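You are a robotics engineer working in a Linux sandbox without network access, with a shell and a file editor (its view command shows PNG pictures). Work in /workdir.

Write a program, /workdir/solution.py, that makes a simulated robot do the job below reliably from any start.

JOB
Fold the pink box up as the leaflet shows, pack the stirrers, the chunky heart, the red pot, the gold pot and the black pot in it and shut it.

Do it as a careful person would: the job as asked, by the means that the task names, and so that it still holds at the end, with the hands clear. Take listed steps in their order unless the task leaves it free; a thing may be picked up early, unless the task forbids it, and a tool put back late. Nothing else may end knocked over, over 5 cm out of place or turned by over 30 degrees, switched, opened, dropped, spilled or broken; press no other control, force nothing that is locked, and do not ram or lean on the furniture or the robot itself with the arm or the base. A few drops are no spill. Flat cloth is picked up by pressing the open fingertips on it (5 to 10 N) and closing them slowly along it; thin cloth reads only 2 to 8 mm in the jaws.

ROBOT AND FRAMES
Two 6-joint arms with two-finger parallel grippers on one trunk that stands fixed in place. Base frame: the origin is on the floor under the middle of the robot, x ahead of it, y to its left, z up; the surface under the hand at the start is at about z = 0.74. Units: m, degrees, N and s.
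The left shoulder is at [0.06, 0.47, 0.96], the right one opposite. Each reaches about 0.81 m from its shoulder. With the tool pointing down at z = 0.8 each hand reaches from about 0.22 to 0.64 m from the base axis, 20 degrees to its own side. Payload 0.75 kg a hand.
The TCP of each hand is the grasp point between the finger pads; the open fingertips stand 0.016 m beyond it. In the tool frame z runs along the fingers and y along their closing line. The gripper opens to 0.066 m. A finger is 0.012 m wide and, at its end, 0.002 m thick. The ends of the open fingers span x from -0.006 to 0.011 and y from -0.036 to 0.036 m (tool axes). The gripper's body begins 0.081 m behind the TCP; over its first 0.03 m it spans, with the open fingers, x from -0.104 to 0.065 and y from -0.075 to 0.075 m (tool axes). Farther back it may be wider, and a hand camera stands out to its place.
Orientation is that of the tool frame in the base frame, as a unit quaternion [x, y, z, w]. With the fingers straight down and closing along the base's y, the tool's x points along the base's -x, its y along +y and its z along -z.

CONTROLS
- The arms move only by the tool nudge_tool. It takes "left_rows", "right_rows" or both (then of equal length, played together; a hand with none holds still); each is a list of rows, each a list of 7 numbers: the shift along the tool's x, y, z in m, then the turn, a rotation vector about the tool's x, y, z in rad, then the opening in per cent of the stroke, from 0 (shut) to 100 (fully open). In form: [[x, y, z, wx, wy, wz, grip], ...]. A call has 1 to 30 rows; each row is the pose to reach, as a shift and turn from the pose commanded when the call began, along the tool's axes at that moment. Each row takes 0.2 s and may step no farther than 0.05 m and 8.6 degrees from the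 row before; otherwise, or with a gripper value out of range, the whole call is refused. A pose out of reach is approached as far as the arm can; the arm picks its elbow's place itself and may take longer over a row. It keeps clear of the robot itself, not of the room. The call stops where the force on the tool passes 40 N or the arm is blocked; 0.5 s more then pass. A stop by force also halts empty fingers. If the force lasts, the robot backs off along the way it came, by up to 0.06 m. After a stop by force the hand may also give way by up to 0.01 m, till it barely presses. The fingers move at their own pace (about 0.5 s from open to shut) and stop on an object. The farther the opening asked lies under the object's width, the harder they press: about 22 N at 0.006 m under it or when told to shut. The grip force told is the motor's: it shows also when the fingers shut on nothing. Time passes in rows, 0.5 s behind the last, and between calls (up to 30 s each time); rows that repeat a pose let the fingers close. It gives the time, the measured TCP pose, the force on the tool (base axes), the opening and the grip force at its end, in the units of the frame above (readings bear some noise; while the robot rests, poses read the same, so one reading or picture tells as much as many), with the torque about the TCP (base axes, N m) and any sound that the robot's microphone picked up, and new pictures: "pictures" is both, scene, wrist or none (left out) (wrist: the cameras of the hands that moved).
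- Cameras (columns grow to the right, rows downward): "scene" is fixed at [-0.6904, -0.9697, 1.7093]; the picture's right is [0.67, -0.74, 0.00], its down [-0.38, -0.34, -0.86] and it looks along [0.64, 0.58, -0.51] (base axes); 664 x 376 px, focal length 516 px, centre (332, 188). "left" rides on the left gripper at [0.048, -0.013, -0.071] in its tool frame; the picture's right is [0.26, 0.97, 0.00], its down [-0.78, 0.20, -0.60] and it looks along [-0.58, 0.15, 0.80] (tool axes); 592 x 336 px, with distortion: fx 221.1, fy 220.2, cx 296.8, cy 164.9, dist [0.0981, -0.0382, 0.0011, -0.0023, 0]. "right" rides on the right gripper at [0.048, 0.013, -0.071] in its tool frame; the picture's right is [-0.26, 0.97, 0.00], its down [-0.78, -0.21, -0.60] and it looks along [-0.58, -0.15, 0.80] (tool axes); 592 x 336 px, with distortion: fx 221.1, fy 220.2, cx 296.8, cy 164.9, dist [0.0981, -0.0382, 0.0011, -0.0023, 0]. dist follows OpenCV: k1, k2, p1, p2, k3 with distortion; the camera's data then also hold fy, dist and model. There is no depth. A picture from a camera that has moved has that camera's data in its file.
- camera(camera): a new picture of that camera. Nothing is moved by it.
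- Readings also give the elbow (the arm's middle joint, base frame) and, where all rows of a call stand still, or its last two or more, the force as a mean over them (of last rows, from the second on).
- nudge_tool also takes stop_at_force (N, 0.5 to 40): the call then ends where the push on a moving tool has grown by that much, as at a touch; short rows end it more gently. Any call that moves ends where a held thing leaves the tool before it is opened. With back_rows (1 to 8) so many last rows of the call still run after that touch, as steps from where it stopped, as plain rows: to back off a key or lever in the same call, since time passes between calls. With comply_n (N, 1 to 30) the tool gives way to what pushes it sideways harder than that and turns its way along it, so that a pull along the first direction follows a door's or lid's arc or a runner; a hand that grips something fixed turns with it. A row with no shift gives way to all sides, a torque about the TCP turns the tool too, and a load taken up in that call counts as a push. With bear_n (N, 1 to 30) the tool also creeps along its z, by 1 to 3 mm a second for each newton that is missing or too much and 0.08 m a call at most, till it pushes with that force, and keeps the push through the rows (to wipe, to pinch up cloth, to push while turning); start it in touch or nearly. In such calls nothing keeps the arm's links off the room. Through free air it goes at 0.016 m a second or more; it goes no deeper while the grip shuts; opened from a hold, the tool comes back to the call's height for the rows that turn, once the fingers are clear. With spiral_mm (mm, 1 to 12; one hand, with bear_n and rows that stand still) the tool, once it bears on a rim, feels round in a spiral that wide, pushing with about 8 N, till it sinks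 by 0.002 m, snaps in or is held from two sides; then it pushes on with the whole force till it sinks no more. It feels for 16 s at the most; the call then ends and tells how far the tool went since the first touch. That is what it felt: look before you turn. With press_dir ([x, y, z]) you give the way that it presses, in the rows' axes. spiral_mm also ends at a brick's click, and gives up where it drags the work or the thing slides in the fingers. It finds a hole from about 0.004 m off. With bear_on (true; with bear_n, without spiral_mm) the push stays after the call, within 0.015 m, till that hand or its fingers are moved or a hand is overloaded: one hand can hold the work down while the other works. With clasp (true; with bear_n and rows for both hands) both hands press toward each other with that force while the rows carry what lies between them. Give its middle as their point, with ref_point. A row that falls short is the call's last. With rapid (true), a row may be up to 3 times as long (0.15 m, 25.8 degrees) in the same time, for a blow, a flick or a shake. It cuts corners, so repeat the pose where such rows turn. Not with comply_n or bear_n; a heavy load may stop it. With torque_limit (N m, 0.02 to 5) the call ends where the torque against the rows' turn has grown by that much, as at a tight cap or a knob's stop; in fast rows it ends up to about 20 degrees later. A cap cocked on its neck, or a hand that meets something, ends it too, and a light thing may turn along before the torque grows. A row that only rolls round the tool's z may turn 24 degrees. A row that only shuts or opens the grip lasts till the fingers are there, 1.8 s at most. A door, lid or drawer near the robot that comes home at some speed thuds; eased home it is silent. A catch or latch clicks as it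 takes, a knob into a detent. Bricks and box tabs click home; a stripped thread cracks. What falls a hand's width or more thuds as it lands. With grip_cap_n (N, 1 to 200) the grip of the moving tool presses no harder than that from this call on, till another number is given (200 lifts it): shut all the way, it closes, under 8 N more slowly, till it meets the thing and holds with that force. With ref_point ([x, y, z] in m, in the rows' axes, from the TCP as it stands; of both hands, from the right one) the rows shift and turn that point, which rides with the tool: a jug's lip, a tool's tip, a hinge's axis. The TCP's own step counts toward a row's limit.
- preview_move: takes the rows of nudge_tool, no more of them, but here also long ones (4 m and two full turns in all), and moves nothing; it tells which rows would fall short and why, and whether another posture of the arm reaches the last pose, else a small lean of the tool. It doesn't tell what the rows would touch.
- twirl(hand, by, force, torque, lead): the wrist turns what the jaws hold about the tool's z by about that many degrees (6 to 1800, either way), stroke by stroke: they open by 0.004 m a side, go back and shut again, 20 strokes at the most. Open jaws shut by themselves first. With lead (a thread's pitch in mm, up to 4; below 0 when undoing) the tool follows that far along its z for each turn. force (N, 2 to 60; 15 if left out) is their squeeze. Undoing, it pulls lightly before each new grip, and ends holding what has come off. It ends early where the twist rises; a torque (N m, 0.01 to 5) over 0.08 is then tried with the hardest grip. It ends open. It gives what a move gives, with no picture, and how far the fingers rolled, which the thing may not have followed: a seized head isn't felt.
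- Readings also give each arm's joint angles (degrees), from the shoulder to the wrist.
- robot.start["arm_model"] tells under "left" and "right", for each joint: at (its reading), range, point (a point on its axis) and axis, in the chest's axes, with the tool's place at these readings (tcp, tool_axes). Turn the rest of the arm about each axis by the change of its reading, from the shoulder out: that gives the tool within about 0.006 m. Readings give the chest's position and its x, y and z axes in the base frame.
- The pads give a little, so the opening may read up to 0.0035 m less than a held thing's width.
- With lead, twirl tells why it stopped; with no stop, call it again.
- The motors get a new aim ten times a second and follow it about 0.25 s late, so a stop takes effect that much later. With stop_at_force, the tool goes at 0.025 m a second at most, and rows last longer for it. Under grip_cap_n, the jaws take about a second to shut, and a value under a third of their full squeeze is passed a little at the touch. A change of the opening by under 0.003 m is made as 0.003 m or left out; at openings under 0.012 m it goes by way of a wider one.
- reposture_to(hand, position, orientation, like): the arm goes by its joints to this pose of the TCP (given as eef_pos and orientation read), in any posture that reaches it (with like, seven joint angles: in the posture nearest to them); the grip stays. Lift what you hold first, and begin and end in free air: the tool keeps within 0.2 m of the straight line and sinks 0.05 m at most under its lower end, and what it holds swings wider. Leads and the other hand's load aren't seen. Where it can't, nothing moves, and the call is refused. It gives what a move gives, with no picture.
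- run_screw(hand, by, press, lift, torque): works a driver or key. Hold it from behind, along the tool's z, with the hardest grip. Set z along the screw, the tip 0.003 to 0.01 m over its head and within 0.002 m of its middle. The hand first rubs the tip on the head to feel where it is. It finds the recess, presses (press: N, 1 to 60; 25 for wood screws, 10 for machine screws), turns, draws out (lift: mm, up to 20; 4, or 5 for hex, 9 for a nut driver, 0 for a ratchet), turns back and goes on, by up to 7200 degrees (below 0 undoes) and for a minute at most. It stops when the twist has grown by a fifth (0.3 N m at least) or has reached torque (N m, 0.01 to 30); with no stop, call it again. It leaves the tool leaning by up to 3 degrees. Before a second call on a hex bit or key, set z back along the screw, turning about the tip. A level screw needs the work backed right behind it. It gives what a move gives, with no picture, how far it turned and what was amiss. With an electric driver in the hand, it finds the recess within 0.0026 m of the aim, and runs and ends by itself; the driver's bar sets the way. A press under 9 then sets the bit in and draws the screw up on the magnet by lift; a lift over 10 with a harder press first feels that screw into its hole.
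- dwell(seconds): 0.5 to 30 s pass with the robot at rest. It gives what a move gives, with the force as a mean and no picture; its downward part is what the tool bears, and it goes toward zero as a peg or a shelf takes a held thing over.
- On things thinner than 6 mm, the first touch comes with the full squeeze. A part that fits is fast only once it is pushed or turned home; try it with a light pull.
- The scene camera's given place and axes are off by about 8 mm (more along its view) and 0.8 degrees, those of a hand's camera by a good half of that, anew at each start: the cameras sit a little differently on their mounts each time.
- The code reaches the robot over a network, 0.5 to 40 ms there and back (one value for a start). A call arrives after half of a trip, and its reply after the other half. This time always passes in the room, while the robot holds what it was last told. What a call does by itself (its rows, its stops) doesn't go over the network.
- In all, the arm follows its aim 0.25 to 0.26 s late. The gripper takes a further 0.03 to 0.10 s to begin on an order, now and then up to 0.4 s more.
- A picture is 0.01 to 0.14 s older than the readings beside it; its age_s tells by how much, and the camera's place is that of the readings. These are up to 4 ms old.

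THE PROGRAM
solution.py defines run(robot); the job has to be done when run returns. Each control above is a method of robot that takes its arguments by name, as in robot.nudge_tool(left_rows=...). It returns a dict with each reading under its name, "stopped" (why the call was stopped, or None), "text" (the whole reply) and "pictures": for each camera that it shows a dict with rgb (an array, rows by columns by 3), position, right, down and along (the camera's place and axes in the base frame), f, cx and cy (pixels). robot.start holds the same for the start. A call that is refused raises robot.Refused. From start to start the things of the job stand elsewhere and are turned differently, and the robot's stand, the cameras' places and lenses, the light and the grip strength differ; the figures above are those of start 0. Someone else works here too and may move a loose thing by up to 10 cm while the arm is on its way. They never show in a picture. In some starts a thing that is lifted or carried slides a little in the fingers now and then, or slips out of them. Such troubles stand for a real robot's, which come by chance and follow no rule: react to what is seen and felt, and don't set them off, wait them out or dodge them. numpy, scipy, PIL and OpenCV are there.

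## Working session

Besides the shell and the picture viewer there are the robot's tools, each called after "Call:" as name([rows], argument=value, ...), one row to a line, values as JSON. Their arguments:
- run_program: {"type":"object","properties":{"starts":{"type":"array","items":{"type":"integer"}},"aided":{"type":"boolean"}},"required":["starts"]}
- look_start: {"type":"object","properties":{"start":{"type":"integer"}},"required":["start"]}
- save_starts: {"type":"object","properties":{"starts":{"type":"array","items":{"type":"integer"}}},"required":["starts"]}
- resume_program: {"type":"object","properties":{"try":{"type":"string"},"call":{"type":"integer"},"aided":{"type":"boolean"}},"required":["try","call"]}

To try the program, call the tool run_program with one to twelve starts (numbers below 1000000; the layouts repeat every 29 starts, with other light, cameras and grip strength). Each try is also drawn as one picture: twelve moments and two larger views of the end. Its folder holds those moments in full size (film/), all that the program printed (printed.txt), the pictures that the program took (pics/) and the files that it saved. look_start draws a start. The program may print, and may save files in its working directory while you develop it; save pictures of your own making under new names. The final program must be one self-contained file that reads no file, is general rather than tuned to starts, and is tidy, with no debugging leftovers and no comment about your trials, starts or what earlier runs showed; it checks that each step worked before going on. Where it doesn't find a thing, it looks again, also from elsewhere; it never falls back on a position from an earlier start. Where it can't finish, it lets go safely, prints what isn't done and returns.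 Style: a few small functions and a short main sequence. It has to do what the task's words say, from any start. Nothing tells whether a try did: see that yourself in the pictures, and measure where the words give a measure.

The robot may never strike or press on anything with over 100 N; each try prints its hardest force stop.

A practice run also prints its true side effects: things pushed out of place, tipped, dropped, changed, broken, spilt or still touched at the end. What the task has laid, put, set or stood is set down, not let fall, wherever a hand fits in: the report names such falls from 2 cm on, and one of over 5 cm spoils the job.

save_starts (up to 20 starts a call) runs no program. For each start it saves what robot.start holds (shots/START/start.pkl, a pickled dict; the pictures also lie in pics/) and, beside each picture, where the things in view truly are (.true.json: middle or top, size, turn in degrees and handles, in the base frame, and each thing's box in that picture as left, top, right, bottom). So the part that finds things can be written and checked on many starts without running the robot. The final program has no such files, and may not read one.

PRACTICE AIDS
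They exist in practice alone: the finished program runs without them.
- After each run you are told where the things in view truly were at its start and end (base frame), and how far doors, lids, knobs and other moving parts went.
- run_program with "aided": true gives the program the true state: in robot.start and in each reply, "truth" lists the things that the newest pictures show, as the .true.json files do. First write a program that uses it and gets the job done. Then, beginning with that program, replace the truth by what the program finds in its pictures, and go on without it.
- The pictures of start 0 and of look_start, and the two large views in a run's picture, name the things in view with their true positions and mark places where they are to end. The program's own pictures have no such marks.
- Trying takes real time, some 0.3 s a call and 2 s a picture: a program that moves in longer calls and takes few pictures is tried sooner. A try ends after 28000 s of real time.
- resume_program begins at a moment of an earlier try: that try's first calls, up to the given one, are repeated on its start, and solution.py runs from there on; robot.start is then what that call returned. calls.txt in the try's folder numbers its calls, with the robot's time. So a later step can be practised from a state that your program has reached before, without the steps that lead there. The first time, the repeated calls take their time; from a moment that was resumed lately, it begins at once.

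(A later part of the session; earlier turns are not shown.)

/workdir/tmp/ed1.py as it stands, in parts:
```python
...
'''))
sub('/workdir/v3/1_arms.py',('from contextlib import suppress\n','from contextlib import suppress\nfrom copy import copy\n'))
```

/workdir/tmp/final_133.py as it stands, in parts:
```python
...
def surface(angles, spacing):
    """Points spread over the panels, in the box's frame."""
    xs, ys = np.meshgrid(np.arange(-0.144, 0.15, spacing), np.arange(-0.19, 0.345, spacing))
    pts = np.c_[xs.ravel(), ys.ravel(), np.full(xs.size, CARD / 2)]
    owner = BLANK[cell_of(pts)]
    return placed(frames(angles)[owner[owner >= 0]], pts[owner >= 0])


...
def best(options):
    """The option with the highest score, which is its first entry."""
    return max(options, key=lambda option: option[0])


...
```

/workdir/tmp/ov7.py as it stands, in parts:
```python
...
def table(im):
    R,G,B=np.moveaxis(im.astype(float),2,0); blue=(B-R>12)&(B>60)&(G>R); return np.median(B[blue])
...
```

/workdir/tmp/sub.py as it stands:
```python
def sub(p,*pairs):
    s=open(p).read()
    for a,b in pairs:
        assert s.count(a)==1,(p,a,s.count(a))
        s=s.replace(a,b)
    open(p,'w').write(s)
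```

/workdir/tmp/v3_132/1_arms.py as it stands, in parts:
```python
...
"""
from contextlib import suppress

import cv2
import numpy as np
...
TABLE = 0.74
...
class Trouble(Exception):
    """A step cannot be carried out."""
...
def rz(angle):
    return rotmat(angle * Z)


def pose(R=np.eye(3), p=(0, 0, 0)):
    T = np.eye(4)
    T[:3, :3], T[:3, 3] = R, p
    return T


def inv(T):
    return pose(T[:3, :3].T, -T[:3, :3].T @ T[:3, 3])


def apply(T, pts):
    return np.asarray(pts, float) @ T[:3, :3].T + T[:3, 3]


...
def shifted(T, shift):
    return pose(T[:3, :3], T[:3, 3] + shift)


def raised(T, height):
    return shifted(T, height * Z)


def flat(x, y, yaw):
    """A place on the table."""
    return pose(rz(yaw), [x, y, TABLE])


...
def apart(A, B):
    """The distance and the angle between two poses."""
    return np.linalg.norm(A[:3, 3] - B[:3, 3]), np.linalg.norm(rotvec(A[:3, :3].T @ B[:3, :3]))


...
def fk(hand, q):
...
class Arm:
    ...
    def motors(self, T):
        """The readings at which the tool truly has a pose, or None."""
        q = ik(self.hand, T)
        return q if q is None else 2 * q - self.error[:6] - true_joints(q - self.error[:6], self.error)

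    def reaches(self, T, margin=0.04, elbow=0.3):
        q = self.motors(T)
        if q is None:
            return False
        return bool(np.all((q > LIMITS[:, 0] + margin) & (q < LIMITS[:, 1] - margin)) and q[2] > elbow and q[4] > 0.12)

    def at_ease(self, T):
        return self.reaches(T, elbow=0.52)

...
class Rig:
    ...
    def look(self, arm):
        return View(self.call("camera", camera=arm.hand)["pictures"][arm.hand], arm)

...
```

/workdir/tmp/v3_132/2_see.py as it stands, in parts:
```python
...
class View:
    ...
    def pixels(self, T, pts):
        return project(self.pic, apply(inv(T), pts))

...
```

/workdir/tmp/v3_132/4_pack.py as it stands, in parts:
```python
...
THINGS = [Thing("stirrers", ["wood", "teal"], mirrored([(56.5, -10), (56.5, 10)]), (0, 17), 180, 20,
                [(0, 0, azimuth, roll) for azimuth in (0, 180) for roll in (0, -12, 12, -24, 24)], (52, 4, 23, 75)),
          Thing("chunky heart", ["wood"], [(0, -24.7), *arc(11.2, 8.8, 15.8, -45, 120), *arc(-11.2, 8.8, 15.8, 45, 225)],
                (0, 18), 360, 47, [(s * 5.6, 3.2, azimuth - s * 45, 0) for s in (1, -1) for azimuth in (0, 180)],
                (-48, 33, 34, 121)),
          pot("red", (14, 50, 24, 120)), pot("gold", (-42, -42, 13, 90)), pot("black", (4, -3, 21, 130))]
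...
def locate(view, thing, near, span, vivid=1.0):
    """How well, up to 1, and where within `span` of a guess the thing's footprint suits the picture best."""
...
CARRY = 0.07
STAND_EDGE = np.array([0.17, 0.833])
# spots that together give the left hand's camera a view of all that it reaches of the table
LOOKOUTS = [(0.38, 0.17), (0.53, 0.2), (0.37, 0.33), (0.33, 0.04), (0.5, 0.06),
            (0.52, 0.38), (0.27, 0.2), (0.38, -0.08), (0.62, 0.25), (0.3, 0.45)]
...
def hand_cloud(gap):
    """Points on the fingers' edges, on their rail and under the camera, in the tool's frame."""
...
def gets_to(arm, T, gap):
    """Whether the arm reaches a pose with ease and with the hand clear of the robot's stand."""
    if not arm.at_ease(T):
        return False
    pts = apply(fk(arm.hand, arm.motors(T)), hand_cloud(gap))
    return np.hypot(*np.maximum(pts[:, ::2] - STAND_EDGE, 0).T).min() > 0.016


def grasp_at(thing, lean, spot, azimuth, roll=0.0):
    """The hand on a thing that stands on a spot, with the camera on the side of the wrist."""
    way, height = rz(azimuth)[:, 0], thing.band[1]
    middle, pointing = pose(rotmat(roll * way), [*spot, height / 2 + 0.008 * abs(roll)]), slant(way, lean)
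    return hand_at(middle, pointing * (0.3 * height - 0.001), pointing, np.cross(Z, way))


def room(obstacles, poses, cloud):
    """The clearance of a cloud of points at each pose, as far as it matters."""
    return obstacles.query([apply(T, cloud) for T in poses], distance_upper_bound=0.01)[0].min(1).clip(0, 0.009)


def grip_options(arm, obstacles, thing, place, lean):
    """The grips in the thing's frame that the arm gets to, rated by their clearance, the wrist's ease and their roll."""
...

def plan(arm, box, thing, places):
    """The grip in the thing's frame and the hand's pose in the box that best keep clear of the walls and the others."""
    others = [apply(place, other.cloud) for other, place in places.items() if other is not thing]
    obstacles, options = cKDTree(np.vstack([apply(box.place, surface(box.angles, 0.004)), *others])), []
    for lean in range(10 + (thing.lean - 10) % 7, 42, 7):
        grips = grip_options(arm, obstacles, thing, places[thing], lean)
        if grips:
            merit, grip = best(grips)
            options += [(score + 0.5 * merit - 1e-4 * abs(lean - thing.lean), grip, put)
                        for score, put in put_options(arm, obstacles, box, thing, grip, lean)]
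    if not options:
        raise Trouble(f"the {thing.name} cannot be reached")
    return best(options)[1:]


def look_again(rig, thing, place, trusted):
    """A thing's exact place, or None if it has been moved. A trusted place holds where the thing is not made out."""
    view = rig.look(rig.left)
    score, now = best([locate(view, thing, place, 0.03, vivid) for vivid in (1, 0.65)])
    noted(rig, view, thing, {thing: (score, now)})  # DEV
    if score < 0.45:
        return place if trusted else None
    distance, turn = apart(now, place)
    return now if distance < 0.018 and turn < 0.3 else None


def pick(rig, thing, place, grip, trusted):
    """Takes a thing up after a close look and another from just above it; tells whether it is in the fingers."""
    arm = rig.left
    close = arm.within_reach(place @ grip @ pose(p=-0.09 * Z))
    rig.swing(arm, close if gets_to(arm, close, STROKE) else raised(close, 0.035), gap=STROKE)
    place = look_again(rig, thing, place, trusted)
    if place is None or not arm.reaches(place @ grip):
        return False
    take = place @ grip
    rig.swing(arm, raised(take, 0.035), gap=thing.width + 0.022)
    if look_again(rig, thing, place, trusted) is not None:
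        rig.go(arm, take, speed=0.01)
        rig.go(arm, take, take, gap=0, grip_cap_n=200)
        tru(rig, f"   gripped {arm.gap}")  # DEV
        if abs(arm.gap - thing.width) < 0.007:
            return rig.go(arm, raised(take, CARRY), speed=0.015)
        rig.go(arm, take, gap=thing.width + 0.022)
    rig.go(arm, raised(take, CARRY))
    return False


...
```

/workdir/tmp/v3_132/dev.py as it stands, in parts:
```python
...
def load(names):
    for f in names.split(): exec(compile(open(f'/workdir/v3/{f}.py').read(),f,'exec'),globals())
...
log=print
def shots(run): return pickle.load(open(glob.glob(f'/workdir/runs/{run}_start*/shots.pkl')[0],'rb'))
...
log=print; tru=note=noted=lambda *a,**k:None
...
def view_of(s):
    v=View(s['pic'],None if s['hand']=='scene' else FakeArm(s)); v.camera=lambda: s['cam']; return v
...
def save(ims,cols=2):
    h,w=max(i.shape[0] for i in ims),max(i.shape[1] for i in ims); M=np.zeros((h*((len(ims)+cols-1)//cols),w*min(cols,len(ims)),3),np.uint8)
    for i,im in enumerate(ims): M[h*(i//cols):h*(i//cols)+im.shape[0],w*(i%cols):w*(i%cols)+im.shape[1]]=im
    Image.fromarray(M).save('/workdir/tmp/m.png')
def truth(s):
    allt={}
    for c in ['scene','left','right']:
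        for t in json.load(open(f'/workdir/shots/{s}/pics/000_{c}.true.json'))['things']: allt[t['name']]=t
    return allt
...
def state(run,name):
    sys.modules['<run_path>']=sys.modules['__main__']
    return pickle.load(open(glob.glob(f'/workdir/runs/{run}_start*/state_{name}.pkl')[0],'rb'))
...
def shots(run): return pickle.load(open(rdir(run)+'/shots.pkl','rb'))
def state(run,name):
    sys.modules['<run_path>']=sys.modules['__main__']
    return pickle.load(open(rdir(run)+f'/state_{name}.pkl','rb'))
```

```bash
cd /workdir && cat > tmp/reachmap.py <<'E'
import os; os.environ['OMP_NUM_THREADS']='1'; os.environ['OPENBLAS_NUM_THREADS']='1'
exec(open('/workdir/v3/dev.py').read())
n0,rig,box,_=state('134s551009','pack_things')
arm=rig.left; arm.error[:]=0
th=THINGS[int(sys.argv[1])]
out=[th.name+'  (share of yaws with a grip, tenths; . = all)']
ys=np.arange(0.56,-0.02,-0.04)
out.append('     '+' '.join(f'{y*100:2.0f}' for y in ys))
for x in [0.76,0.74,0.72,0.70,0.68,0.66,0.64,0.6,0.5,0.4,0.3,0.26,0.24,0.22,0.2,0.18]:
    row=[]
    for y in ys:
        yaws=range(0,180,18) if th.period else [0]
        ok=0
        for yaw in yaws:
            P=flat(x,y,np.radians(yaw))
            ok+=any(gets_to(arm,P@g,th.width+.022) and arm.reaches(raised(P@g,CARRY)) for lean in range(10+(th.lean-10)%7,42,7) for g in (grasp_at(th,lean,*g) for g in th.grips))
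        row.append(' .' if ok==len(yaws) else f'{int(10*ok/len(yaws)):2d}')
    out.append(f'{x:.2f} '+' '.join(row))
print('\n'.join(out))
E
for i in 0 1 4; do python3 tmp/reachmap.py $i > tmp/rm$i.txt & done; wait; cat tmp/rm0.txt tmp/rm1.txt tmp/rm4.txt; python3 - <<'E'
exec(open('/workdir/v3/dev.py').read())
P={}
for s in range(29):
    try: t=truth(s)
    except Exception: continue
    for k,v in t.items():
        if 'pink' not in k: P.setdefault(k,[]).append(v['centre'][:2])
for k,v in P.items(): v=np.array(v); print(k,len(v),v.min(0),v.max(0))
E
nproc
```

```text
stirrers  (share of yaws with a grip, tenths; . = all)
     56 52 48 44 40 36 32 28 24 20 16 12  8  4 -0
0.76  6  6  7  7  6  6  3  0  0  0  0  0  0  0  0
0.74  8  9  9  9  8  8  7  6  4  0  0  0  0  0  0
0.72  .  .  .  .  .  .  9  8  7  4  0  0  0  0  0
0.70  .  .  .  .  .  .  .  .  9  7  5  0  0  0  0
0.68  .  .  .  .  .  .  .  .  .  9  8  5  0  0  0
0.66  .  .  .  .  .  .  .  .  .  .  .  7  4  0  0
0.64  .  .  .  .  .  .  .  .  .  .  .  9  7  0  0
0.60  .  .  .  .  .  .  .  .  .  .  .  .  .  7  3
0.50  .  .  .  .  .  .  .  .  .  .  .  .  .  .  .
0.40  .  .  .  .  .  .  .  .  .  .  .  .  .  .  .
0.30  .  .  .  .  .  .  .  .  .  .  .  .  .  .  .
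0.26  .  .  .  .  .  .  .  .  .  .  .  .  .  .  .
0.24  .  .  .  .  .  .  .  .  .  .  .  .  .  .  .
0.22  .  .  .  .  .  .  .  .  .  .  .  .  9  9  9
0.20  3  3  3  3  3  3  3  3  3  3  3  3  3  3  3
0.18  0  0  0  0  0  0  0  0  0  0  0  0  0  0  0
chunky heart  (share of yaws with a grip, tenths; . = all)
     56 52 48 44 40 36 32 28 24 20 16 12  8  4 -0
0.76  4  5  5  5  5  3  0  0  0  0  0  0  0  0  0
0.74  8  9  8  8  8  6  6  4  0  0  0  0  0  0  0
0.72  .  .  .  .  .  .  9  8  5  1  0  0  0  0  0
0.70  .  .  .  .  .  .  .  .  8  6  2  0  0  0  0
0.68  .  .  .  .  .  .  .  .  .  .  6  2  0  0  0
0.66  .  .  .  .  .  .  .  .  .  .  .  7  0  0  0
0.64  .  .  .  .  .  .  .  .  .  .  .  9  6  0  0
0.60  .  .  .  .  .  .  .  .  .  .  .  .  .  7  0
0.50  .  .  .  .  .  .  .  .  .  .  .  .  .  .  .
0.40  .  .  .  .  .  .  .  .  .  .  .  .  .  .  .
0.30  .  .  .  .  .  .  .  .  .  .  .  .  .  .  .
0.26  9  8  8  8  9  9  .  .  .  .  .  .  .  .  .
0.24  6  4  3  4  6  6  8  .  .  .  .  .  .  .  .
0.22  5  2  0  0  4  4  7  7  9  9  9  9  .  .  9
0.20  1  0  0  0  0  2  4  4  4  4  4  4  4  4  4
0.18  0  0  0  0  0  0  0  0  0  0  0  0  0  0  0
black pot  (share of yaws with a grip, tenths; . = all)
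     56 52 48 44 40 36 32 28 24 20 16 12  8  4 -0
0.76  0  0  .  .  0  0  0  0  0  0  0  0  0  0  0
0.74  .  .  .  .  .  .  .  0  0  0  0  0  0  0  0
0.72  .  .  .  .  .  .  .  .  .  0  0  0  0  0  0
0.70  .  .  .  .  .  .  .  .  .  .  0  0  0  0  0
0.68  .  .  .  .  .  .  .  .  .  .  .  0  0  0  0
0.66  .  .  .  .  .  .  .  .  .  .  .  .  0  0  0
0.64  .  .  .  .  .  .  .  .  .  .  .  .  .  0  0
0.60  .  .  .  .  .  .  .  .  .  .  .  .  .  .  0
0.50  .  .  .  .  .  .  .  .  .  .  .  .  .  .  .
0.40  .  .  .  .  .  .  .  .  .  .  .  .  .  .  .
0.30  .  .  .  .  .  .  .  .  .  .  .  .  .  .  .
0.26  .  .  .  .  .  .  .  .  .  .  .  .  .  .  .
0.24  .  .  .  .  .  .  .  .  .  .  .  .  .  .  .
0.22  .  .  0  0  .  .  .  .  .  .  .  .  .  .  .
0.20  .  0  0  0  0  .  .  .  .  .  .  .  .  .  .
0.18  0  0  0  0  0  0  0  0  0  0  0  0  0  0  0
stirrers 29 [0.283 0.084] [0.624 0.382]
chunky heart 28 [0.286 0.107] [0.631 0.36 ]
red pot 28 [0.298 0.107] [0.543 0.388]
gold pot 28 [0.28  0.116] [0.64 0.39]
black pot 29 [0.3  0.12] [0.653 0.382]
box leaflet 1 [ 0.615 -0.063] [ 0.615 -0.063]
2
```

```bash
cd /workdir && cat > tmp/viv.py <<'E'
import os; os.environ['OMP_NUM_THREADS']='1'; os.environ['OPENBLAS_NUM_THREADS']='1'
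exec(open('/workdir/v3/dev.py').read()); cv2.setNumThreads(1)
black=THINGS[-1]
for run in sys.argv[1:]:
    S=shots(run); res={1:[],1.4:[]}; false={1:[],1.4:[]}
    for i,s in enumerate(S):
        if not s['tag'].startswith('thing') or s['cam'][2,3]<0.98: continue
        if s.get('balance') is None: s['balance']=np.ones(3)
        tr=s['truth'].get(black.name)
        if not tr: continue
        v=view_of(s); c=np.array(tr['centre']); cam=s['cam']
        mid=cam[:3,3]+cam[:3,2]*(0.74-cam[2,3])/cam[2,2]
        for vivid in res:
            sc,T=locate(v,black,flat(mid[0],mid[1],0),0.2,vivid)
            (res if np.linalg.norm(T[:2,3]-c[:2])<0.02 else false)[vivid].append(round(100*float(sc)))
    print(run,'true',res[1],res[1.4],'false max',max(false[1],default=0),max(false[1.4],default=0),flush=True)
E
ls -d runs/{117,119,126,132}_* | sed 's#runs/##; s/_start/s/' | xargs -n 5 -P 8 python3 tmp/viv.py
```

```text
117s67 true [39, 77, 59, 72, 59, 72, 82] [36, 41, 90, 67, 88, 69, 92, 87] false max 42 43
126s211 true [52, 75, 88, 90, 90, 47, 33, 81, 87] [51, 93, 87, 88, 87, 30, 93, 85] false max 38 64
119s201 true [80, 26, 84, 70, 80, 84] [92, 23, 89, 79, 92, 79] false max 42 60
119s196 true [91, 89, 87, 86, 74, 81, 83] [94, 92, 85, 68, 92, 90, 64] false max 38 57
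117s72 true [85, 84, 86, 84, 84, 86, 81, 83, 83, 85] [78, 87, 76, 87, 70, 64, 84, 58, 88, 82] false max 40 62
132s225 true [84, 82, 84, 77, 85, 72, 78, 85] [87, 85, 85, 93, 72, 92, 91, 76] false max 41 49
126s216 true [52, 49, 49, 71, 78, 76, 87] [28, 26, 23, 87, 91, 91, 87] false max 44 57
119s206 true [92, 92, 85, 85, 82, 88, 83, 86, 89, 91] [90, 90, 77, 87, 67, 81, 90, 81, 47, 49] false max 45 60
117s68 true [49, 48, 85, 86, 53, 85, 88, 67, 80, 85] [45, 43, 94, 84, 54, 89, 77, 62, 90, 77] false max 42 50
126s212 true [77, 73, 77, 61, 73, 75, 74, 58, 72, 82] [86, 88, 91, 74, 89, 89, 80, 73, 92, 78] false max 21 18
119s202 true [84, 83, 85, 83, 65, 83, 85] [24, 93, 27, 92, 87, 93, 60, 19, 92, 62] false max 41 60
117s73 true [79, 79, 43, 86, 88, 89, 81, 81, 84] [93, 93, 89, 79, 92, 86, 92, 80] false max 41 60
126s217 true [91, 88, 91, 87, 89, 85, 89, 83, 87, 83] [81, 86, 81, 86, 20, 88, 89, 70] false max 45 40
132s319001 true [87, 85, 75, 85] [92, 94, 93, 83] false max 45 64
119s197 true [88, 80, 87, 92, 88, 89, 88, 87, 84, 84] [86, 85, 92, 95, 77, 86, 80, 76, 91, 84] false max 42 55
117s69 true [85, 84, 84, 85, 77, 87, 88, 84, 86] [87, 92, 79, 70, 79, 86, 92, 92, 81] false max 22 18
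126s213 true [87, 87, 87, 81, 81, 85] [19, 18, 94, 82, 38, 80, 82, 92, 79] false max 41 43
119s207 true [89, 89, 87, 86, 85, 88, 86, 84] [76, 75, 76, 86, 70, 90, 87, 80] false max 37 59
119s203 true [82, 62, 79, 89, 81, 80] [93, 60, 93, 92, 93, 73] false max 38 65
117s74 true [73, 80, 85, 81, 84, 83, 85] [92, 83, 88, 88, 90, 91, 69] false max 22 18
119s198 true [87, 86, 85, 83, 83, 78, 85] [83, 83, 91, 79, 85, 90, 81] false max 44 50
126s218 true [85, 83, 89, 87, 92, 60, 83, 81] [93, 94, 82, 81, 48, 91, 73] false max 53 50
126s214 true [90, 87, 86, 80, 86, 89, 89, 86, 85] [83, 91, 72, 78, 77, 91, 90, 66] false max 23 18
117s75 true [83, 82, 78, 65, 39, 83, 80, 84] [91, 92, 90, 86, 43, 88, 91, 80] false max 39 58
117s70 true [79, 78, 79, 79, 46, 83, 54, 74, 87] [91, 91, 91, 94, 39, 90, 56, 91, 82] false max 47 58
119s204 true [90, 90, 81, 83] [87, 92, 92, 80] false max 45 66
126s208 true [85, 82, 60, 51, 79, 85, 82, 87, 78, 81, 86] [86, 87, 64, 49, 94, 73, 89, 81, 22, 40, 93, 86] false max 41 18
119s199 true [80, 81, 81, 81, 86, 86, 82, 84, 84, 76, 87] [84, 89, 83, 89, 72, 84, 74, 69, 68, 92, 85] false max 37 48
126s219 true [74, 66, 86, 86, 81, 83, 86] [93, 64, 87, 84, 90, 92, 71] false max 21 18
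126s215 true [78, 77, 81, 85, 78, 85] [92, 91, 93, 91, 91, 76] false max 44 57
117s76 true [80, 87, 60, 85, 80, 76] [87, 72, 63, 86, 90, 86] false max 44 48
119s205 true [86, 88, 86, 91, 80, 87] [93, 83, 87, 94, 93, 76] false max 88 81
119s200 true [77, 77, 86, 81, 85] [73, 71, 90, 92, 83] false max 46 41
132s170 true [87, 85, 87, 85, 86, 87, 85, 83, 82, 82] [80, 87, 80, 87, 39, 79, 64, 91, 35] false max 39 60
126s209 true [78, 78, 87, 42, 78, 81] [91, 91, 84, 92, 77] false max 46 53
117s71 true [46, 43, 42, 73, 82, 84, 80, 85] [50, 48, 32, 88, 91, 89, 90, 84] false max 46 58
126s210 true [88, 64, 53, 90, 80, 83, 81] [87, 65, 51, 83, 84, 92, 75] false max 37 57
```

```bash
cd /workdir
python3 - <<'E'
exec(open('/workdir/tmp/sub.py').read())
sub('/workdir/v3/4_pack.py',
('''STAND_EDGE = np.array([0.17, 0.833])
''','''STAND_EDGE = np.array([0.17, 0.833])
HANDY_SPOT = np.array([0.43, 0.27, TABLE])
'''),
('''    """Whether the arm reaches a pose with ease and with the hand clear of the robot's stand."""
    if not arm.at_ease(T):
        return False
    pts = apply(fk(arm.hand, arm.motors(T)), hand_cloud(gap))
    return np.hypot(*np.maximum(pts[:, ::2] - STAND_EDGE, 0).T).min() > 0.016
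''','''    """Whether the arm reaches a pose with ease, with the hand clear of the robot's stand and its body of the table."""
    cloud = hand_cloud(gap)
    if not arm.at_ease(T) or apply(T, cloud[cloud[:, 2] < -0.04])[:, 2].min() < TABLE + 0.01:
        return False
    pts = apply(fk(arm.hand, arm.motors(T)), cloud)
    return np.hypot(*np.maximum(pts[:, ::2] - STAND_EDGE, 0).T).min() > 0.016
'''),
('''def plan(arm, box, thing, places):
    """The grip in the thing's frame and the hand's pose in the box that best keep clear of the walls and the others."""
''','''def detour(arm, obstacles, thing, place):
    """For a thing beyond a proper grip: a flatter or askew one, and the hand's pose that sets it down in a handier spot."""
    for askew, lean in product(np.radians([0, 15, -15, 30, -30]), (50, 45, 35, 20, 5)):
        grips = grip_options(arm, obstacles, thing, place @ pose(rz(askew)), lean)
        if grips:
            grip, gap = pose(rz(askew)) @ best(grips)[1], thing.width + 0.022
            cloud = np.vstack([hand_cloud(gap), apply(inv(grip), thing.cloud)])
            puts = [shifted(place @ grip, shift) for shift in 0.03 * np.mgrid[-4:5, -4:5, 0:1].reshape(3, -1).T]
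            return grip, best([(room(obstacles, [put], cloud)[0] - 0.03 * np.linalg.norm(put[:3, 3] - HANDY_SPOT), put)
                               for put in puts if gets_to(arm, put, gap)])[1]
    raise Trouble(f"the {thing.name} cannot be reached")


def plan(arm, box, thing, places):
    """The grip in the thing's frame and the hand's pose in the box's that best keep clear of the walls and the others."""
'''),
('''    if not options:
        raise Trouble(f"the {thing.name} cannot be reached")
    return best(options)[1:]
''','''    if options:
        return best(options)[1:]
    grip, put = detour(arm, obstacles, thing, places[thing])
    log("   DETOUR", thing.name, places[thing][:2, 3], put[:3, 3], np.degrees(np.arccos(-put[2, 2])).round())  # DEV
    return grip, inv(box.place) @ put
'''),
('''for vivid in (1, 0.65)])''','''for vivid in (1, 0.65, 1.4)])'''),
('''    if place is None or not arm.reaches(place @ grip):''','''    if place is None or not arm.reaches(place @ grip, margin=0.01):'''),
)
sub('/workdir/v3/1_arms.py',('from contextlib import suppress\n','from contextlib import suppress\nfrom itertools import product\n'))
E
grep -n "gets_to\|product" v3/*.py
cat > tmp/reachmap2.py <<'E'
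import os; os.environ['OMP_NUM_THREADS']='1'; os.environ['OPENBLAS_NUM_THREADS']='1'
exec(open('/workdir/v3/dev.py').read())
n0,rig,box,_=state('134s551009','pack_things')
arm=rig.left; arm.error[:]=0
th=THINGS[int(sys.argv[1])]
ob=cKDTree(apply(box.place,surface(box.angles,0.004)))
out=[th.name+'  (share of yaws with a grip, tenths; . = all)']
ys=np.arange(0.48,-0.02,-0.04)
out.append('     '+' '.join(f'{y*100:2.0f}' for y in ys))
for x in [0.76,0.74,0.72,0.70,0.68,0.66,0.64,0.24,0.22,0.2,0.19,0.18]:
    row=[]
    for y in ys:
        yaws=range(0,180,18) if th.period else [0]
        ok=0
        for yaw in yaws:
            P=flat(x,y,np.radians(yaw))
            ok+=any(grip_options(arm,ob,th,P@pose(rz(a)),lean) for a,lean in product(np.radians([0, 15, -15, 30, -30]), (50, 45, 35, 20, 5)))
        row.append(' .' if ok==len(yaws) else f'{int(10*ok/len(yaws)):2d}')
    out.append(f'{x:.2f} '+' '.join(row))
print('\n'.join(out))
E
for i in 0 1 4; do python3 tmp/reachmap2.py $i > tmp/rm$i.txt & done; wait; cat tmp/rm0.txt tmp/rm1.txt tmp/rm4.txt
```

```text
v3/1_arms.py:9:from itertools import product
v3/4_pack.py:121:def gets_to(arm, T, gap):
v3/4_pack.py:147:        if gets_to(arm, take, gap) and arm.reaches(raised(take, CARRY)):
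v3/4_pack.py:171:    for askew, lean in product(np.radians([0, 15, -15, 30, -30]), (50, 45, 35, 20, 5)):
v3/4_pack.py:178:                               for put in puts if gets_to(arm, put, gap)])[1]
v3/4_pack.py:214:    rig.swing(arm, close if gets_to(arm, close, STROKE) else raised(close, 0.035), gap=STROKE)
stirrers  (share of yaws with a grip, tenths; . = all)
     48 44 40 36 32 28 24 20 16 12  8  4  0
0.76  9  .  .  .  8  7  0  0  0  0  0  0  0
0.74  .  .  .  .  .  9  9  5  0  0  0  0  0
0.72  .  .  .  .  .  .  .  9  7  0  0  0  0
0.70  .  .  .  .  .  .  .  .  8  6  0  0  0
0.68  .  .  .  .  .  .  .  .  .  8  4  0  0
0.66  .  .  .  .  .  .  .  .  .  .  9  0  0
0.64  .  .  .  .  .  .  .  .  .  .  .  7  0
0.24  .  .  .  .  .  .  .  .  .  .  .  .  .
0.22  .  .  .  .  .  .  .  .  .  .  .  .  .
0.20  5  5  5  5  5  5  5  5  5  5  5  5  5
0.19  0  0  0  0  0  0  0  0  0  0  0  0  0
0.18  0  0  0  0  0  0  0  0  0  0  0  0  0
chunky heart  (share of yaws with a grip, tenths; . = all)
     48 44 40 36 32 28 24 20 16 12  8  4  0
0.76  .  .  .  .  .  8  0  0  0  0  0  0  0
0.74  .  .  .  .  .  .  .  0  0  0  0  0  0
0.72  .  .  .  .  .  .  .  .  1  0  0  0  0
0.70  .  .  .  .  .  .  .  .  .  1  0  0  0
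0.68  .  .  .  .  .  .  .  .  .  .  0  0  0
0.66  .  .  .  .  .  .  .  .  .  .  .  0  0
0.64  .  .  .  .  .  .  .  .  .  .  .  .  0
0.24  .  .  .  .  .  .  .  .  .  .  .  .  .
0.22  1  2  8  .  .  .  .  .  .  .  .  .  .
0.20  0  0  0  6  8  8  9  9  9  9  9  9  9
0.19  0  0  0  0  0  0  0  0  0  0  0  0  0
0.18  0  0  0  0  0  0  0  0  0  0  0  0  0
black pot  (share of yaws with a grip, tenths; . = all)
     48 44 40 36 32 28 24 20 16 12  8  4  0
0.76  .  .  .  .  .  .  0  0  0  0  0  0  0
0.74  .  .  .  .  .  .  .  0  0  0  0  0  0
0.72  .  .  .  .  .  .  .  .  0  0  0  0  0
0.70  .  .  .  .  .  .  .  .  .  0  0  0  0
0.68  .  .  .  .  .  .  .  .  .  .  0  0  0
0.66  .  .  .  .  .  .  .  .  .  .  .  0  0
0.64  .  .  .  .  .  .  .  .  .  .  .  .  0
0.24  .  .  .  .  .  .  .  .  .  .  .  .  .
0.22  0  .  .  .  .  .  .  .  .  .  .  .  .
0.20  0  0  0  .  .  .  .  .  .  .  .  .  .
0.19  0  0  0  0  0  0  0  0  0  0  0  0  0
0.18  0  0  0  0  0  0  0  0  0  0  0  0  0
```

```bash
cd /workdir && cat > tmp/viv2.py <<'E'
import os; os.environ['OMP_NUM_THREADS']='1'; os.environ['OPENBLAS_NUM_THREADS']='1'
exec(open('/workdir/v3/dev.py').read()); cv2.setNumThreads(1)
res={}
for run in sys.argv[1:]:
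    for i,s in enumerate(shots(run)):
        if not s['tag'].startswith('thing') or s['cam'][2,3]>0.97: continue
        if s.get('balance') is None: s['balance']=np.ones(3)
        th=next(t for t in THINGS if t.name==s['tag'][6:]); tr=s['truth'].get(th.name)
        if not tr: continue
        v=view_of(s); c=np.array(tr['centre'])
        o=[locate(v,th,flat(c[0],c[1],0),0.03,k) for k in (1,0.65,1.4)]
        a,b=best(o[:2]),best(o)
        res.setdefault(th.name,[]).append((a[0],b[0],1e3*np.linalg.norm(a[1][:2,3]-c[:2]),1e3*np.linalg.norm(b[1][:2,3]-c[:2]),1e3*apart(a[1],b[1])[0],57*apart(a[1],b[1])[1]))
for k,v in res.items():
    v=np.array(v); print(k,len(v),'min score',v[:,:2].min(0).round(2),'mean err',v[:,2:4].mean(0).round(2),'max err',v[:,2:4].max(0).round(1),'max change',v[:,4:].max(0).round(1),'changed',(v[:,4]>0).sum())
E
ls -d runs/{119,126,132}_* | sed 's#runs/##; s/_start/s/' | xargs -n 14 -P 2 python3 tmp/viv2.py
```

```text
stirrers 29 min score [0.14 0.14] mean err [5.37 5.37] max err [31.1 31.1] max change [0. 0.] changed 0
chunky heart 26 min score [0.61 0.61] mean err [4.82 4.57] max err [10.8  9.8] max change [  5.9 127.3] changed 6
red pot 26 min score [0.85 0.85] mean err [3.97 3.97] max err [11.3 11.3] max change [0. 0.] changed 0
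gold pot 26 min score [0.84 0.84] mean err [4.54 4.54] max err [9.9 9.9] max change [0. 0.] changed 0
black pot 26 min score [0.77 0.78] mean err [4.46 4.46] max err [8.7 8.7] max change [1. 0.] changed 9
stirrers 30 min score [0.33 0.33] mean err [6.51 6.62] max err [11. 11.] max change [4.4 2. ] changed 3
chunky heart 30 min score [0.36 0.36] mean err [5.92 5.92] max err [11.3 11.3] max change [0.7 0. ] changed 2
red pot 28 min score [0.91 0.91] mean err [5.82 5.82] max err [12. 12.] max change [0. 0.] changed 0
gold pot 32 min score [0.08 0.08] mean err [6.01 6.01] max err [25.2 25.2] max change [0. 0.] changed 0
black pot 28 min score [0.76 0.87] mean err [5.74 5.64] max err [11.4 11.4] max change [0.7 0. ] changed 14
```

```bash
cd /workdir && python3 - <<'E'
exec(open('/workdir/tmp/sub.py').read())
sub('/workdir/v3/4_pack.py',
('''    view = rig.look(rig.left)
    score, now = best([locate(view, thing, place, 0.03, vivid) for vivid in (1, 0.65, 1.4)])''',
'''    view, shades = rig.look(rig.left), (1, 0.65, 1.4) if "black" in thing.colours else (1, 0.65)
    score, now = best([locate(view, thing, place, 0.03, vivid) for vivid in shades])'''))
E
./b3.sh - 134s551009 pack_things
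```

```text
== SNAP pack_things 649
```

Call:
resume_program(try="133_start551009", call=810, aided=true)

```text
start 551009: the program ran to its end; ended at 1943 s after 208 calls; force stops 0; side effects: none; picture: runs/135_start551009/film.png
truly, at the start (base frame, m): pink box middle [0.447, -0.141, 0.741], turned 158.0 degrees; stirrers middle [0.477, 0.207, 0.748], turned 13.0 degrees; pink box inside top [0.446, -0.142, 0.743], turned 158.0 degrees; chunky heart middle [0.331, 0.122, 0.749], turned -47.0 degrees; red pot middle [0.543, 0.114, 0.755], turned 64.0 degrees; gold pot middle [0.345, 0.326, 0.755], turned 81.0 degrees; black pot middle [0.653, 0.201, 0.755], turned -97.0 degrees; pink box right side middle [0.333, -0.094, 0.741], turned to 0.0 degrees (shut 90.0, open 0.0); pink box right front ear middle [0.376, 0.01, 0.741], turned to -0.0 degrees (shut 90.0, open 0.0); pink box right back ear middle [0.291, -0.198, 0.741], turned to 0.0 degrees (shut 90.0, open 0.0); pink box front wall middle [0.489, -0.037, 0.741], turned to -0.0 degrees (shut 90.0, open 0.0); pink box inner wall middle [0.511, 0.016, 0.741], turned to -0.0 degrees (shut 90.0, open 0.0); pink box wall top middle [0.5, -0.01, 0.741], turned to -0.0 degrees (shut 90.0, open 0.0); pink box back wall middle [0.404, -0.245, 0.741], turned to -0.0 degrees (shut 90.0, open 0.0); pink box right lid wing middle [0.259, -0.304, 0.741], turned to 0.0 degrees (shut 90.0, open 0.0); pink box lid middle [0.364, -0.344, 0.741], turned to 0.0 degrees (shut 90.0, open 0.0)
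truly, at the end (base frame, m): pink box back wall middle [0.373, -0.154, 0.767], turned to 87.7 degrees (shut 90.0, open 0.0); pink box lid middle [0.372, -0.073, 0.789], turned to 94.7 degrees (shut 90.0, open 0.0); pink box wall top middle [0.371, 0.018, 0.792], turned to 90.6 degrees (shut 90.0, open 0.0); pink box right lid wing middle [0.281, -0.071, 0.769], turned to 93.2 degrees (shut 90.0, open 0.0); pink box right side middle [0.275, -0.067, 0.767], turned to 89.7 degrees (shut 90.0, open 0.0); pink box front wall middle [0.371, 0.021, 0.767], turned to 89.4 degrees (shut 90.0, open 0.0); pink box inner wall middle [0.371, 0.014, 0.767], turned to 88.7 degrees (shut 90.0, open 0.0); pink box left side middle [0.468, -0.065, 0.767], turned to 89.7 degrees (shut 90.0, open 0.0)
truly, parts that move: pink box right side turns from 90 (shut) to 0 (open) degrees: 0 at the start, 0 to 129.2 on the way, 89.7 at the end; pink box right front ear turns from 90 (shut) to 0 (open) degrees: -0 at the start, -0.5 to 147.8 on the way, 89.6 at the end; pink box right back ear turns from 90 (shut) to 0 (open) degrees: 0 at the start, 0 to 148.3 on the way, 89.5 at the end; pink box front wall turns from 90 (shut) to 0 (open) degrees: -0 at the start, -1.9 to 90.6 on the way, 89.4 at the end; pink box inner wall turns from 90 (shut) to 0 (open) degrees: -0 at the start, -0.9 to 109.4 on the way, 88.7 at the end; pink box wall top turns from 90 (shut) to 0 (open) degrees: -0 at the start, -0.3 to 94.5 on the way, 90.6 at the end; pink box back wall turns from 90 (shut) to 0 (open) degrees: -0 at the start, -0.6 to 90.5 on the way, 87.7 at the end; pink box right lid wing turns from 90 (shut) to 0 (open) degrees: 0 at the start, 0 to 156.8 on the way, 93.2 at the end
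ended
```

```bash
cd /workdir && cut -c1-170 runs/135_start551009/log.txt | head -120
```

```text
== SNAP pack_things 651
[653] #0 stir 0.26 [219   4] (([-100,   72]), 0)
[655] #1 stir 0.27 [715 137] (([396, 205]), 0)
[657] #2 stir 0.20 [363 222] (([ 44, 290]), 0)
[659] #3 stir 0.30 [185 -41] (([-134,   27]), 0)
[661] #4 stir 0.44 [319 -74] (([ 0, -6]), 0)
[663] #5 stir 0.19 [534 274] (([215, 342]), 0)
[665] #6 stir 0.21 [195 118] (([-124,  186]), 0)
[667] #7 stir 0.78 [320 -71] (([ 1, -3]), 0)
[669] #8 blac 0.44 [220  58] (([-493, -134]), 0)
[671] #9 blac 0.39 [686 156] (([-27, -36]), 0)
[673] #10 blac 0.17 [448 460] (([-265,  268]), 0)
[675] #11 blac 0.36 [163 -23] (([-550, -215]), 0)
[677] #12 blac 0.18 [617 163] (([-96, -29]), 0)
[679] #13 blac 0.17 [565 525] (([-148,  333]), 0)
[681] #14 blac 0.36 [207 286] (([-506,   94]), 0)
[683] #15 blac 0.23 [440  27] (([-273, -165]), 0)
[685] #16 blac 0.42 [712 201] (([-1,  9]), 0)
[687] #17 blac 0.31 [203 534] (([-510,  342]), 0)
[689] #18l 0.82 [372 -70 180] [ 1 -3  0] LLW:97/87
[691] #19 stir 0.70 [321 -70] (([ 2, -2]), 0)
   rim [ 0.0255 -0.0569] [0.0762 0.0572]
[693] #20l 0.82 [372 -70 180] [ 1 -3  0] LLW:97/87
[695] #21 chun 0.90 [ 427 -100] (([ 3, -4]), 0)
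   rim [-0.0791  0.0015] [-0.0281  0.0548]
[697] #22l 0.83 [372 -69 180] [ 1 -2  0] LLW:97/87
[699] #23 red  0.92 [ 356 -121] (([ 2, -4]), 0)
   rim [-0.001   0.0341] [0.0336 0.0687]
[701] #24l 0.83 [372 -69 180] [ 1 -2  0] LLW:97/87
[703] #25 gold 0.79 [413 -26] (([ 4, -5]), 0)
   rim [-0.0578 -0.0606] [-0.0232 -0.026 ]
[705] #26l 0.83 [372 -69 180] [ 1 -2  0] LLW:97/87
[707] #27 blac 0.41 [178  66] (([-535, -126]), 0)
[709] #28 blac 0.40 [ 154 -110] (([-559, -302]), 0)
[711] #29 blac 0.47 [219  57] (([-494, -135]), 0)
[713] #30 blac 0.40 [682 156] (([-31, -36]), 0)
[715] #31 blac 0.17 [447 462] (([-266,  270]), 0)
[717] #32 blac 0.36 [161 -32] (([-552, -224]), 0)
[719] #33 blac 0.18 [617 165] (([-96, -27]), 0)
[721] #34 blac 0.17 [563 525] (([-150,  333]), 0)
[723] #35 blac 0.35 [172 222] (([-541,   30]), 0)
[725] #36 blac 0.25 [431  26] (([-282, -166]), 0)
[727] #37 blac 0.44 [713 201] (([0, 9]), 0)
[729] #38 blac 0.37 [203 473] (([-510,  281]), 0)
[731] #39 blac 0.33 [226  89] (([-487, -103]), 0)
[733] #40l 0.82 [372 -69 180] [ 1 -2  0] LLW:97/87
[735] #41 blac 0.39 [177  83] (([-536, -109]), 0)
[737] #42 blac 0.40 [ 154 -109] (([-559, -301]), 0)
[739] #43 blac 0.44 [221  57] (([-492, -135]), 0)
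[741] #44 blac 0.39 [685 156] (([-28, -36]), 0)
[743] #45 blac 0.17 [447 462] (([-266,  270]), 0)
[745] #46 blac 0.32 [167  -9] (([-546, -201]), 0)
[747] #47 blac 0.18 [616 163] (([-97, -29]), 0)
[749] #48 blac 0.17 [565 526] (([-148,  334]), 0)
[751] #49 blac 0.35 [206 286] (([-507,   94]), 0)
[753] #50 blac 0.26 [431  27] (([-282, -165]), 0)
[755] #51 blac 0.43 [713 202] (([ 0, 10]), 0)
[757] #52 blac 0.35 [205 474] (([-508,  282]), 0)
[759] #53 blac 0.33 [225  89] (([-488, -103]), 0)
[761] #54l 0.82 [372 -69 180] [ 1 -2  0] LLW:97/87
[763] #55 blac 0.39 [175  94] (([-538,  -98]), 0)
[765] #56 blac 0.39 [153 -76] (([-560, -268]), 0)
[767] #57 blac 0.40 [219  57] (([-494, -135]), 0)
[769] #58 blac 0.40 [677 155] (([-36, -37]), 0)
[771] #59 blac 0.17 [445 463] (([-268,  271]), 0)
[773] #60 blac 0.36 [162 -25] (([-551, -217]), 0)
[775] #61 blac 0.18 [617 163] (([-96, -29]), 0)
[777] #62 blac 0.17 [563 527] (([-150,  335]), 0)
[779] #63 blac 0.34 [172 221] (([-541,   29]), 0)
[781] #64 blac 0.24 [431  27] (([-282, -165]), 0)
[783] #65 blac 0.42 [712 201] (([-1,  9]), 0)
[785] #66 blac 0.31 [205 536] (([-508,  344]), 0)
   DETOUR black pot [0.712  0.2007] [0.5896 0.2631 0.7635] 50.0
[787] #67 blac 0.89 [717 187] (([ 4, -5]), 0)
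[789] #68 blac 0.87 [717 186] (([ 4, -6]), 0)
[791]    gripped 0.035  
[795]    put 0.035 [-8.3  1.6  7.7]  
[799] #69l 0.84 [372 -69 180] [ 1 -2  0] LLW:97/87
[801] #70 blac 0.81 [595 263] (([ 3, -4]), 0)
[803] #71 blac 0.94 [596 263] (([ 4, -4]), 0)
[805] #72 blac 0.93 [596 263] (([ 4, -4]), 0)
[807]    gripped 0.0332  
[811]    put 0.0332 [-3.8  8.   5.2]  
[815] #73l 0.83 [372 -69 180] [ 1 -2  0] LLW:97/87
[817] #74 blac 0.85 [365 -65] (([ 2, -4]), 0)
   rim [-0.0095 -0.0215] [0.0251 0.0131]
== SNAP shut_lid 818
[820] #75r 0.82 [373 -70 180] [ 2 -3  0] BW:33/34 LLW:96/87 L:-1/-1
[822] #76l 0.82 [373 -70 180] [ 2 -3  0] LLW:96/87
[833] #77l 0.76 [372 -68 180] [ 1 -2  0] LBE:83/90 BW:90/90 LF:59/57 LLW:96/88 L:62/62
flap tip -0.0946 0.1063
      stage 62 finger [-0.0028 -0.0667  0.1033] BW 86.1 L 68.4 LF 93.3 edge [-0.057   0.1225] tip [-0.0734  0.0821]
      stage 66 finger [-0.0044 -0.065   0.0933] BW 85.0 L 71.8 LF 98.1 edge [-0.0587  0.1164] tip [-0.07    0.0743]
      stage 70 finger [-0.0025 -0.0669  0.0809] BW 85.6 L 74.6 LF 101.0 edge [-0.0627  0.1075] tip [-0.0694  0.0644]
      stage 75 finger [-0.0018 -0.0683  0.0684] BW 86.3 L 78.5 LF 103.2 edge [-0.0673  0.0951] tip [-0.0688  0.0515]
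      stage 81 finger [-0.0015 -0.0715  0.0589] BW 86.7 L 83.4 LF 98.1 edge [-0.0709  0.0804] tip [-0.0723  0.0368]
[845] #78l 0.77 [373 -70 180] [ 1 -3  0] LBE:83/89 BW:88/87 LF:93/92 LLW:96/88 L:83/84
flap tip -0.0766 0.0337
[849]    lid pressed [ 0.0005 -0.067   0.0489] L=95 LF=85 
[855] #79l 0.80 [372 -68 180] [ 0 -2 -1] LBE:83/90 BW:88/88 LF:85/85 LLW:96/88 L:96/95
== SNAP end 857
real 186 cpu 55
```

```bash
cd /workdir && cat > tmp/viv3.py <<'E'
import os; os.environ['OMP_NUM_THREADS']='1'; os.environ['OPENBLAS_NUM_THREADS']='1'
exec(open('/workdir/v3/dev.py').read()); cv2.setNumThreads(1)
black=THINGS[-1]; out=[]
for run in sys.argv[2:]:
    S=shots(run)
    for i,s in enumerate(S):
        if not s['tag'].startswith('thing') or s['cam'][2,3]<0.98: continue
        if run.startswith('135') and 40<i<66: continue
        if s.get('balance') is None: s['balance']=np.ones(3)
        tr=s['truth'].get(black.name)
        if not tr: continue
        v=view_of(s); c=np.array(tr['centre']); cam=s['cam']
        mid=cam[:3,3]+cam[:3,2]*(0.74-cam[2,3])/cam[2,2]
        for vivid in (1,1.3,1.6):
            sc,T=locate(v,black,flat(mid[0],mid[1],0),0.18,vivid)
            out.append((run,i,vivid,float(sc),T[:2,3].copy(),c[:2]))
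pickle.dump(out,open(f'/workdir/tmp/viv3_{sys.argv[1]}.pkl','wb'))
E
R=$(ls -d runs/{117,119,126,132,135}_* | sed 's#runs/##; s/_start/s/'); python3 tmp/viv3.py a $(echo "$R" | awk 'NR%2') & python3 tmp/viv3.py b $(echo "$R" | awk '!(NR%2)'); wait
python3 - <<'E'
exec(open('/workdir/v3/dev.py').read())
o=sum([pickle.load(open(f'tmp/viv3_{k}.pkl','rb')) for k in 'ab'],[])
F=[x for x in o if np.linalg.norm(x[4]-x[5])>0.025 and x[3]>0.4]
for viv in (1,1.3,1.6):
    f=sorted([x for x in F if x[2]==viv],key=lambda x:-x[3])
    print(viv,len(f),[(round(x[3],2),*(x[4]*1e3).round().astype(int).tolist()) for x in f[:22]])
print([(x[1],x[2],round(x[3],2)) for x in o if x[0].startswith('135') and np.linalg.norm(x[4]-x[5])<0.025])
ims=[]; seen=set()
for x in sorted(F,key=lambda x:-x[3]):
    if (x[0]) in seen or len(ims)>=12: continue
    seen.add(x[0]); s=shots(x[0])[x[1]]; s['balance']=np.ones(3); v=view_of(s); uv=v.pixels(s['cam'],np.array([[*x[4],0.765]]))[0]
    im=s['pic']['rgb'].copy(); cv2.circle(im,tuple(uv.astype(int)),22,(255,255,0),1); cv2.putText(im,f'{x[0]} {x[2]} {x[3]:.2f}',(5,25),0,0.8,(255,255,0),2); ims.append(cv2.resize(im,None,fx=.75,fy=.75))
save(ims,3)
E
```

```text
1 53 [(0.53, 491, -199), (0.5, 679, 158), (0.47, 717, 47), (0.46, 691, 197), (0.46, 676, 71), (0.46, 633, 139), (0.46, 796, 222), (0.46, 644, 134), (0.45, 202, 195), (0.45, 756, 236), (0.45, 668, 135), (0.45, 648, 134), (0.44, 607, 239), (0.44, 704, 246), (0.44, 675, 125), (0.44, 690, 109), (0.44, 679, 158), (0.44, 636, 134), (0.44, 152, -194), (0.43, 731, 39), (0.43, 706, 205), (0.43, 697, 125)]
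1.3 59 [(0.63, 756, 267), (0.62, 804, 176), (0.61, 765, 207), (0.6, 804, 112), (0.6, 711, 131), (0.6, 772, 119), (0.6, 793, 252), (0.6, 766, 152), (0.59, 765, 154), (0.59, 755, 152), (0.59, 800, 165), (0.58, 198, 194), (0.58, 804, 173), (0.57, 810, 113), (0.57, 767, 85), (0.57, 775, 225), (0.57, 769, 224), (0.57, 801, 173), (0.56, 772, 224), (0.56, 792, 168), (0.56, 757, 147), (0.56, 790, 161)]
1.6 50 [(0.68, 765, 73), (0.66, 802, 178), (0.61, 759, 141), (0.61, 803, 113), (0.61, 808, 115), (0.6, 814, 135), (0.59, 759, 140), (0.59, 713, 79), (0.59, 715, 83), (0.58, 795, 124), (0.57, 758, 142), (0.57, 756, 194), (0.55, 804, 82), (0.53, 754, 84), (0.53, 755, 194), (0.53, 759, 201), (0.53, 795, 146), (0.52, 791, 205), (0.52, 807, 118), (0.52, 812, 142), (0.51, 760, 144), (0.5, 808, 121)]
[(1, 1, 0.47), (1, 1.3, 0.58), (1, 1.6, 0.71), (9, 1, 0.47), (9, 1.6, 0.7), (16, 1, 0.42), (16, 1.3, 0.59), (16, 1.6, 0.76), (30, 1, 0.48), (30, 1.6, 0.71), (37, 1, 0.44), (37, 1.6, 0.72), (70, 1, 0.81), (70, 1.3, 0.92), (70, 1.6, 0.86), (74, 1, 0.85), (74, 1.3, 0.8)]
```

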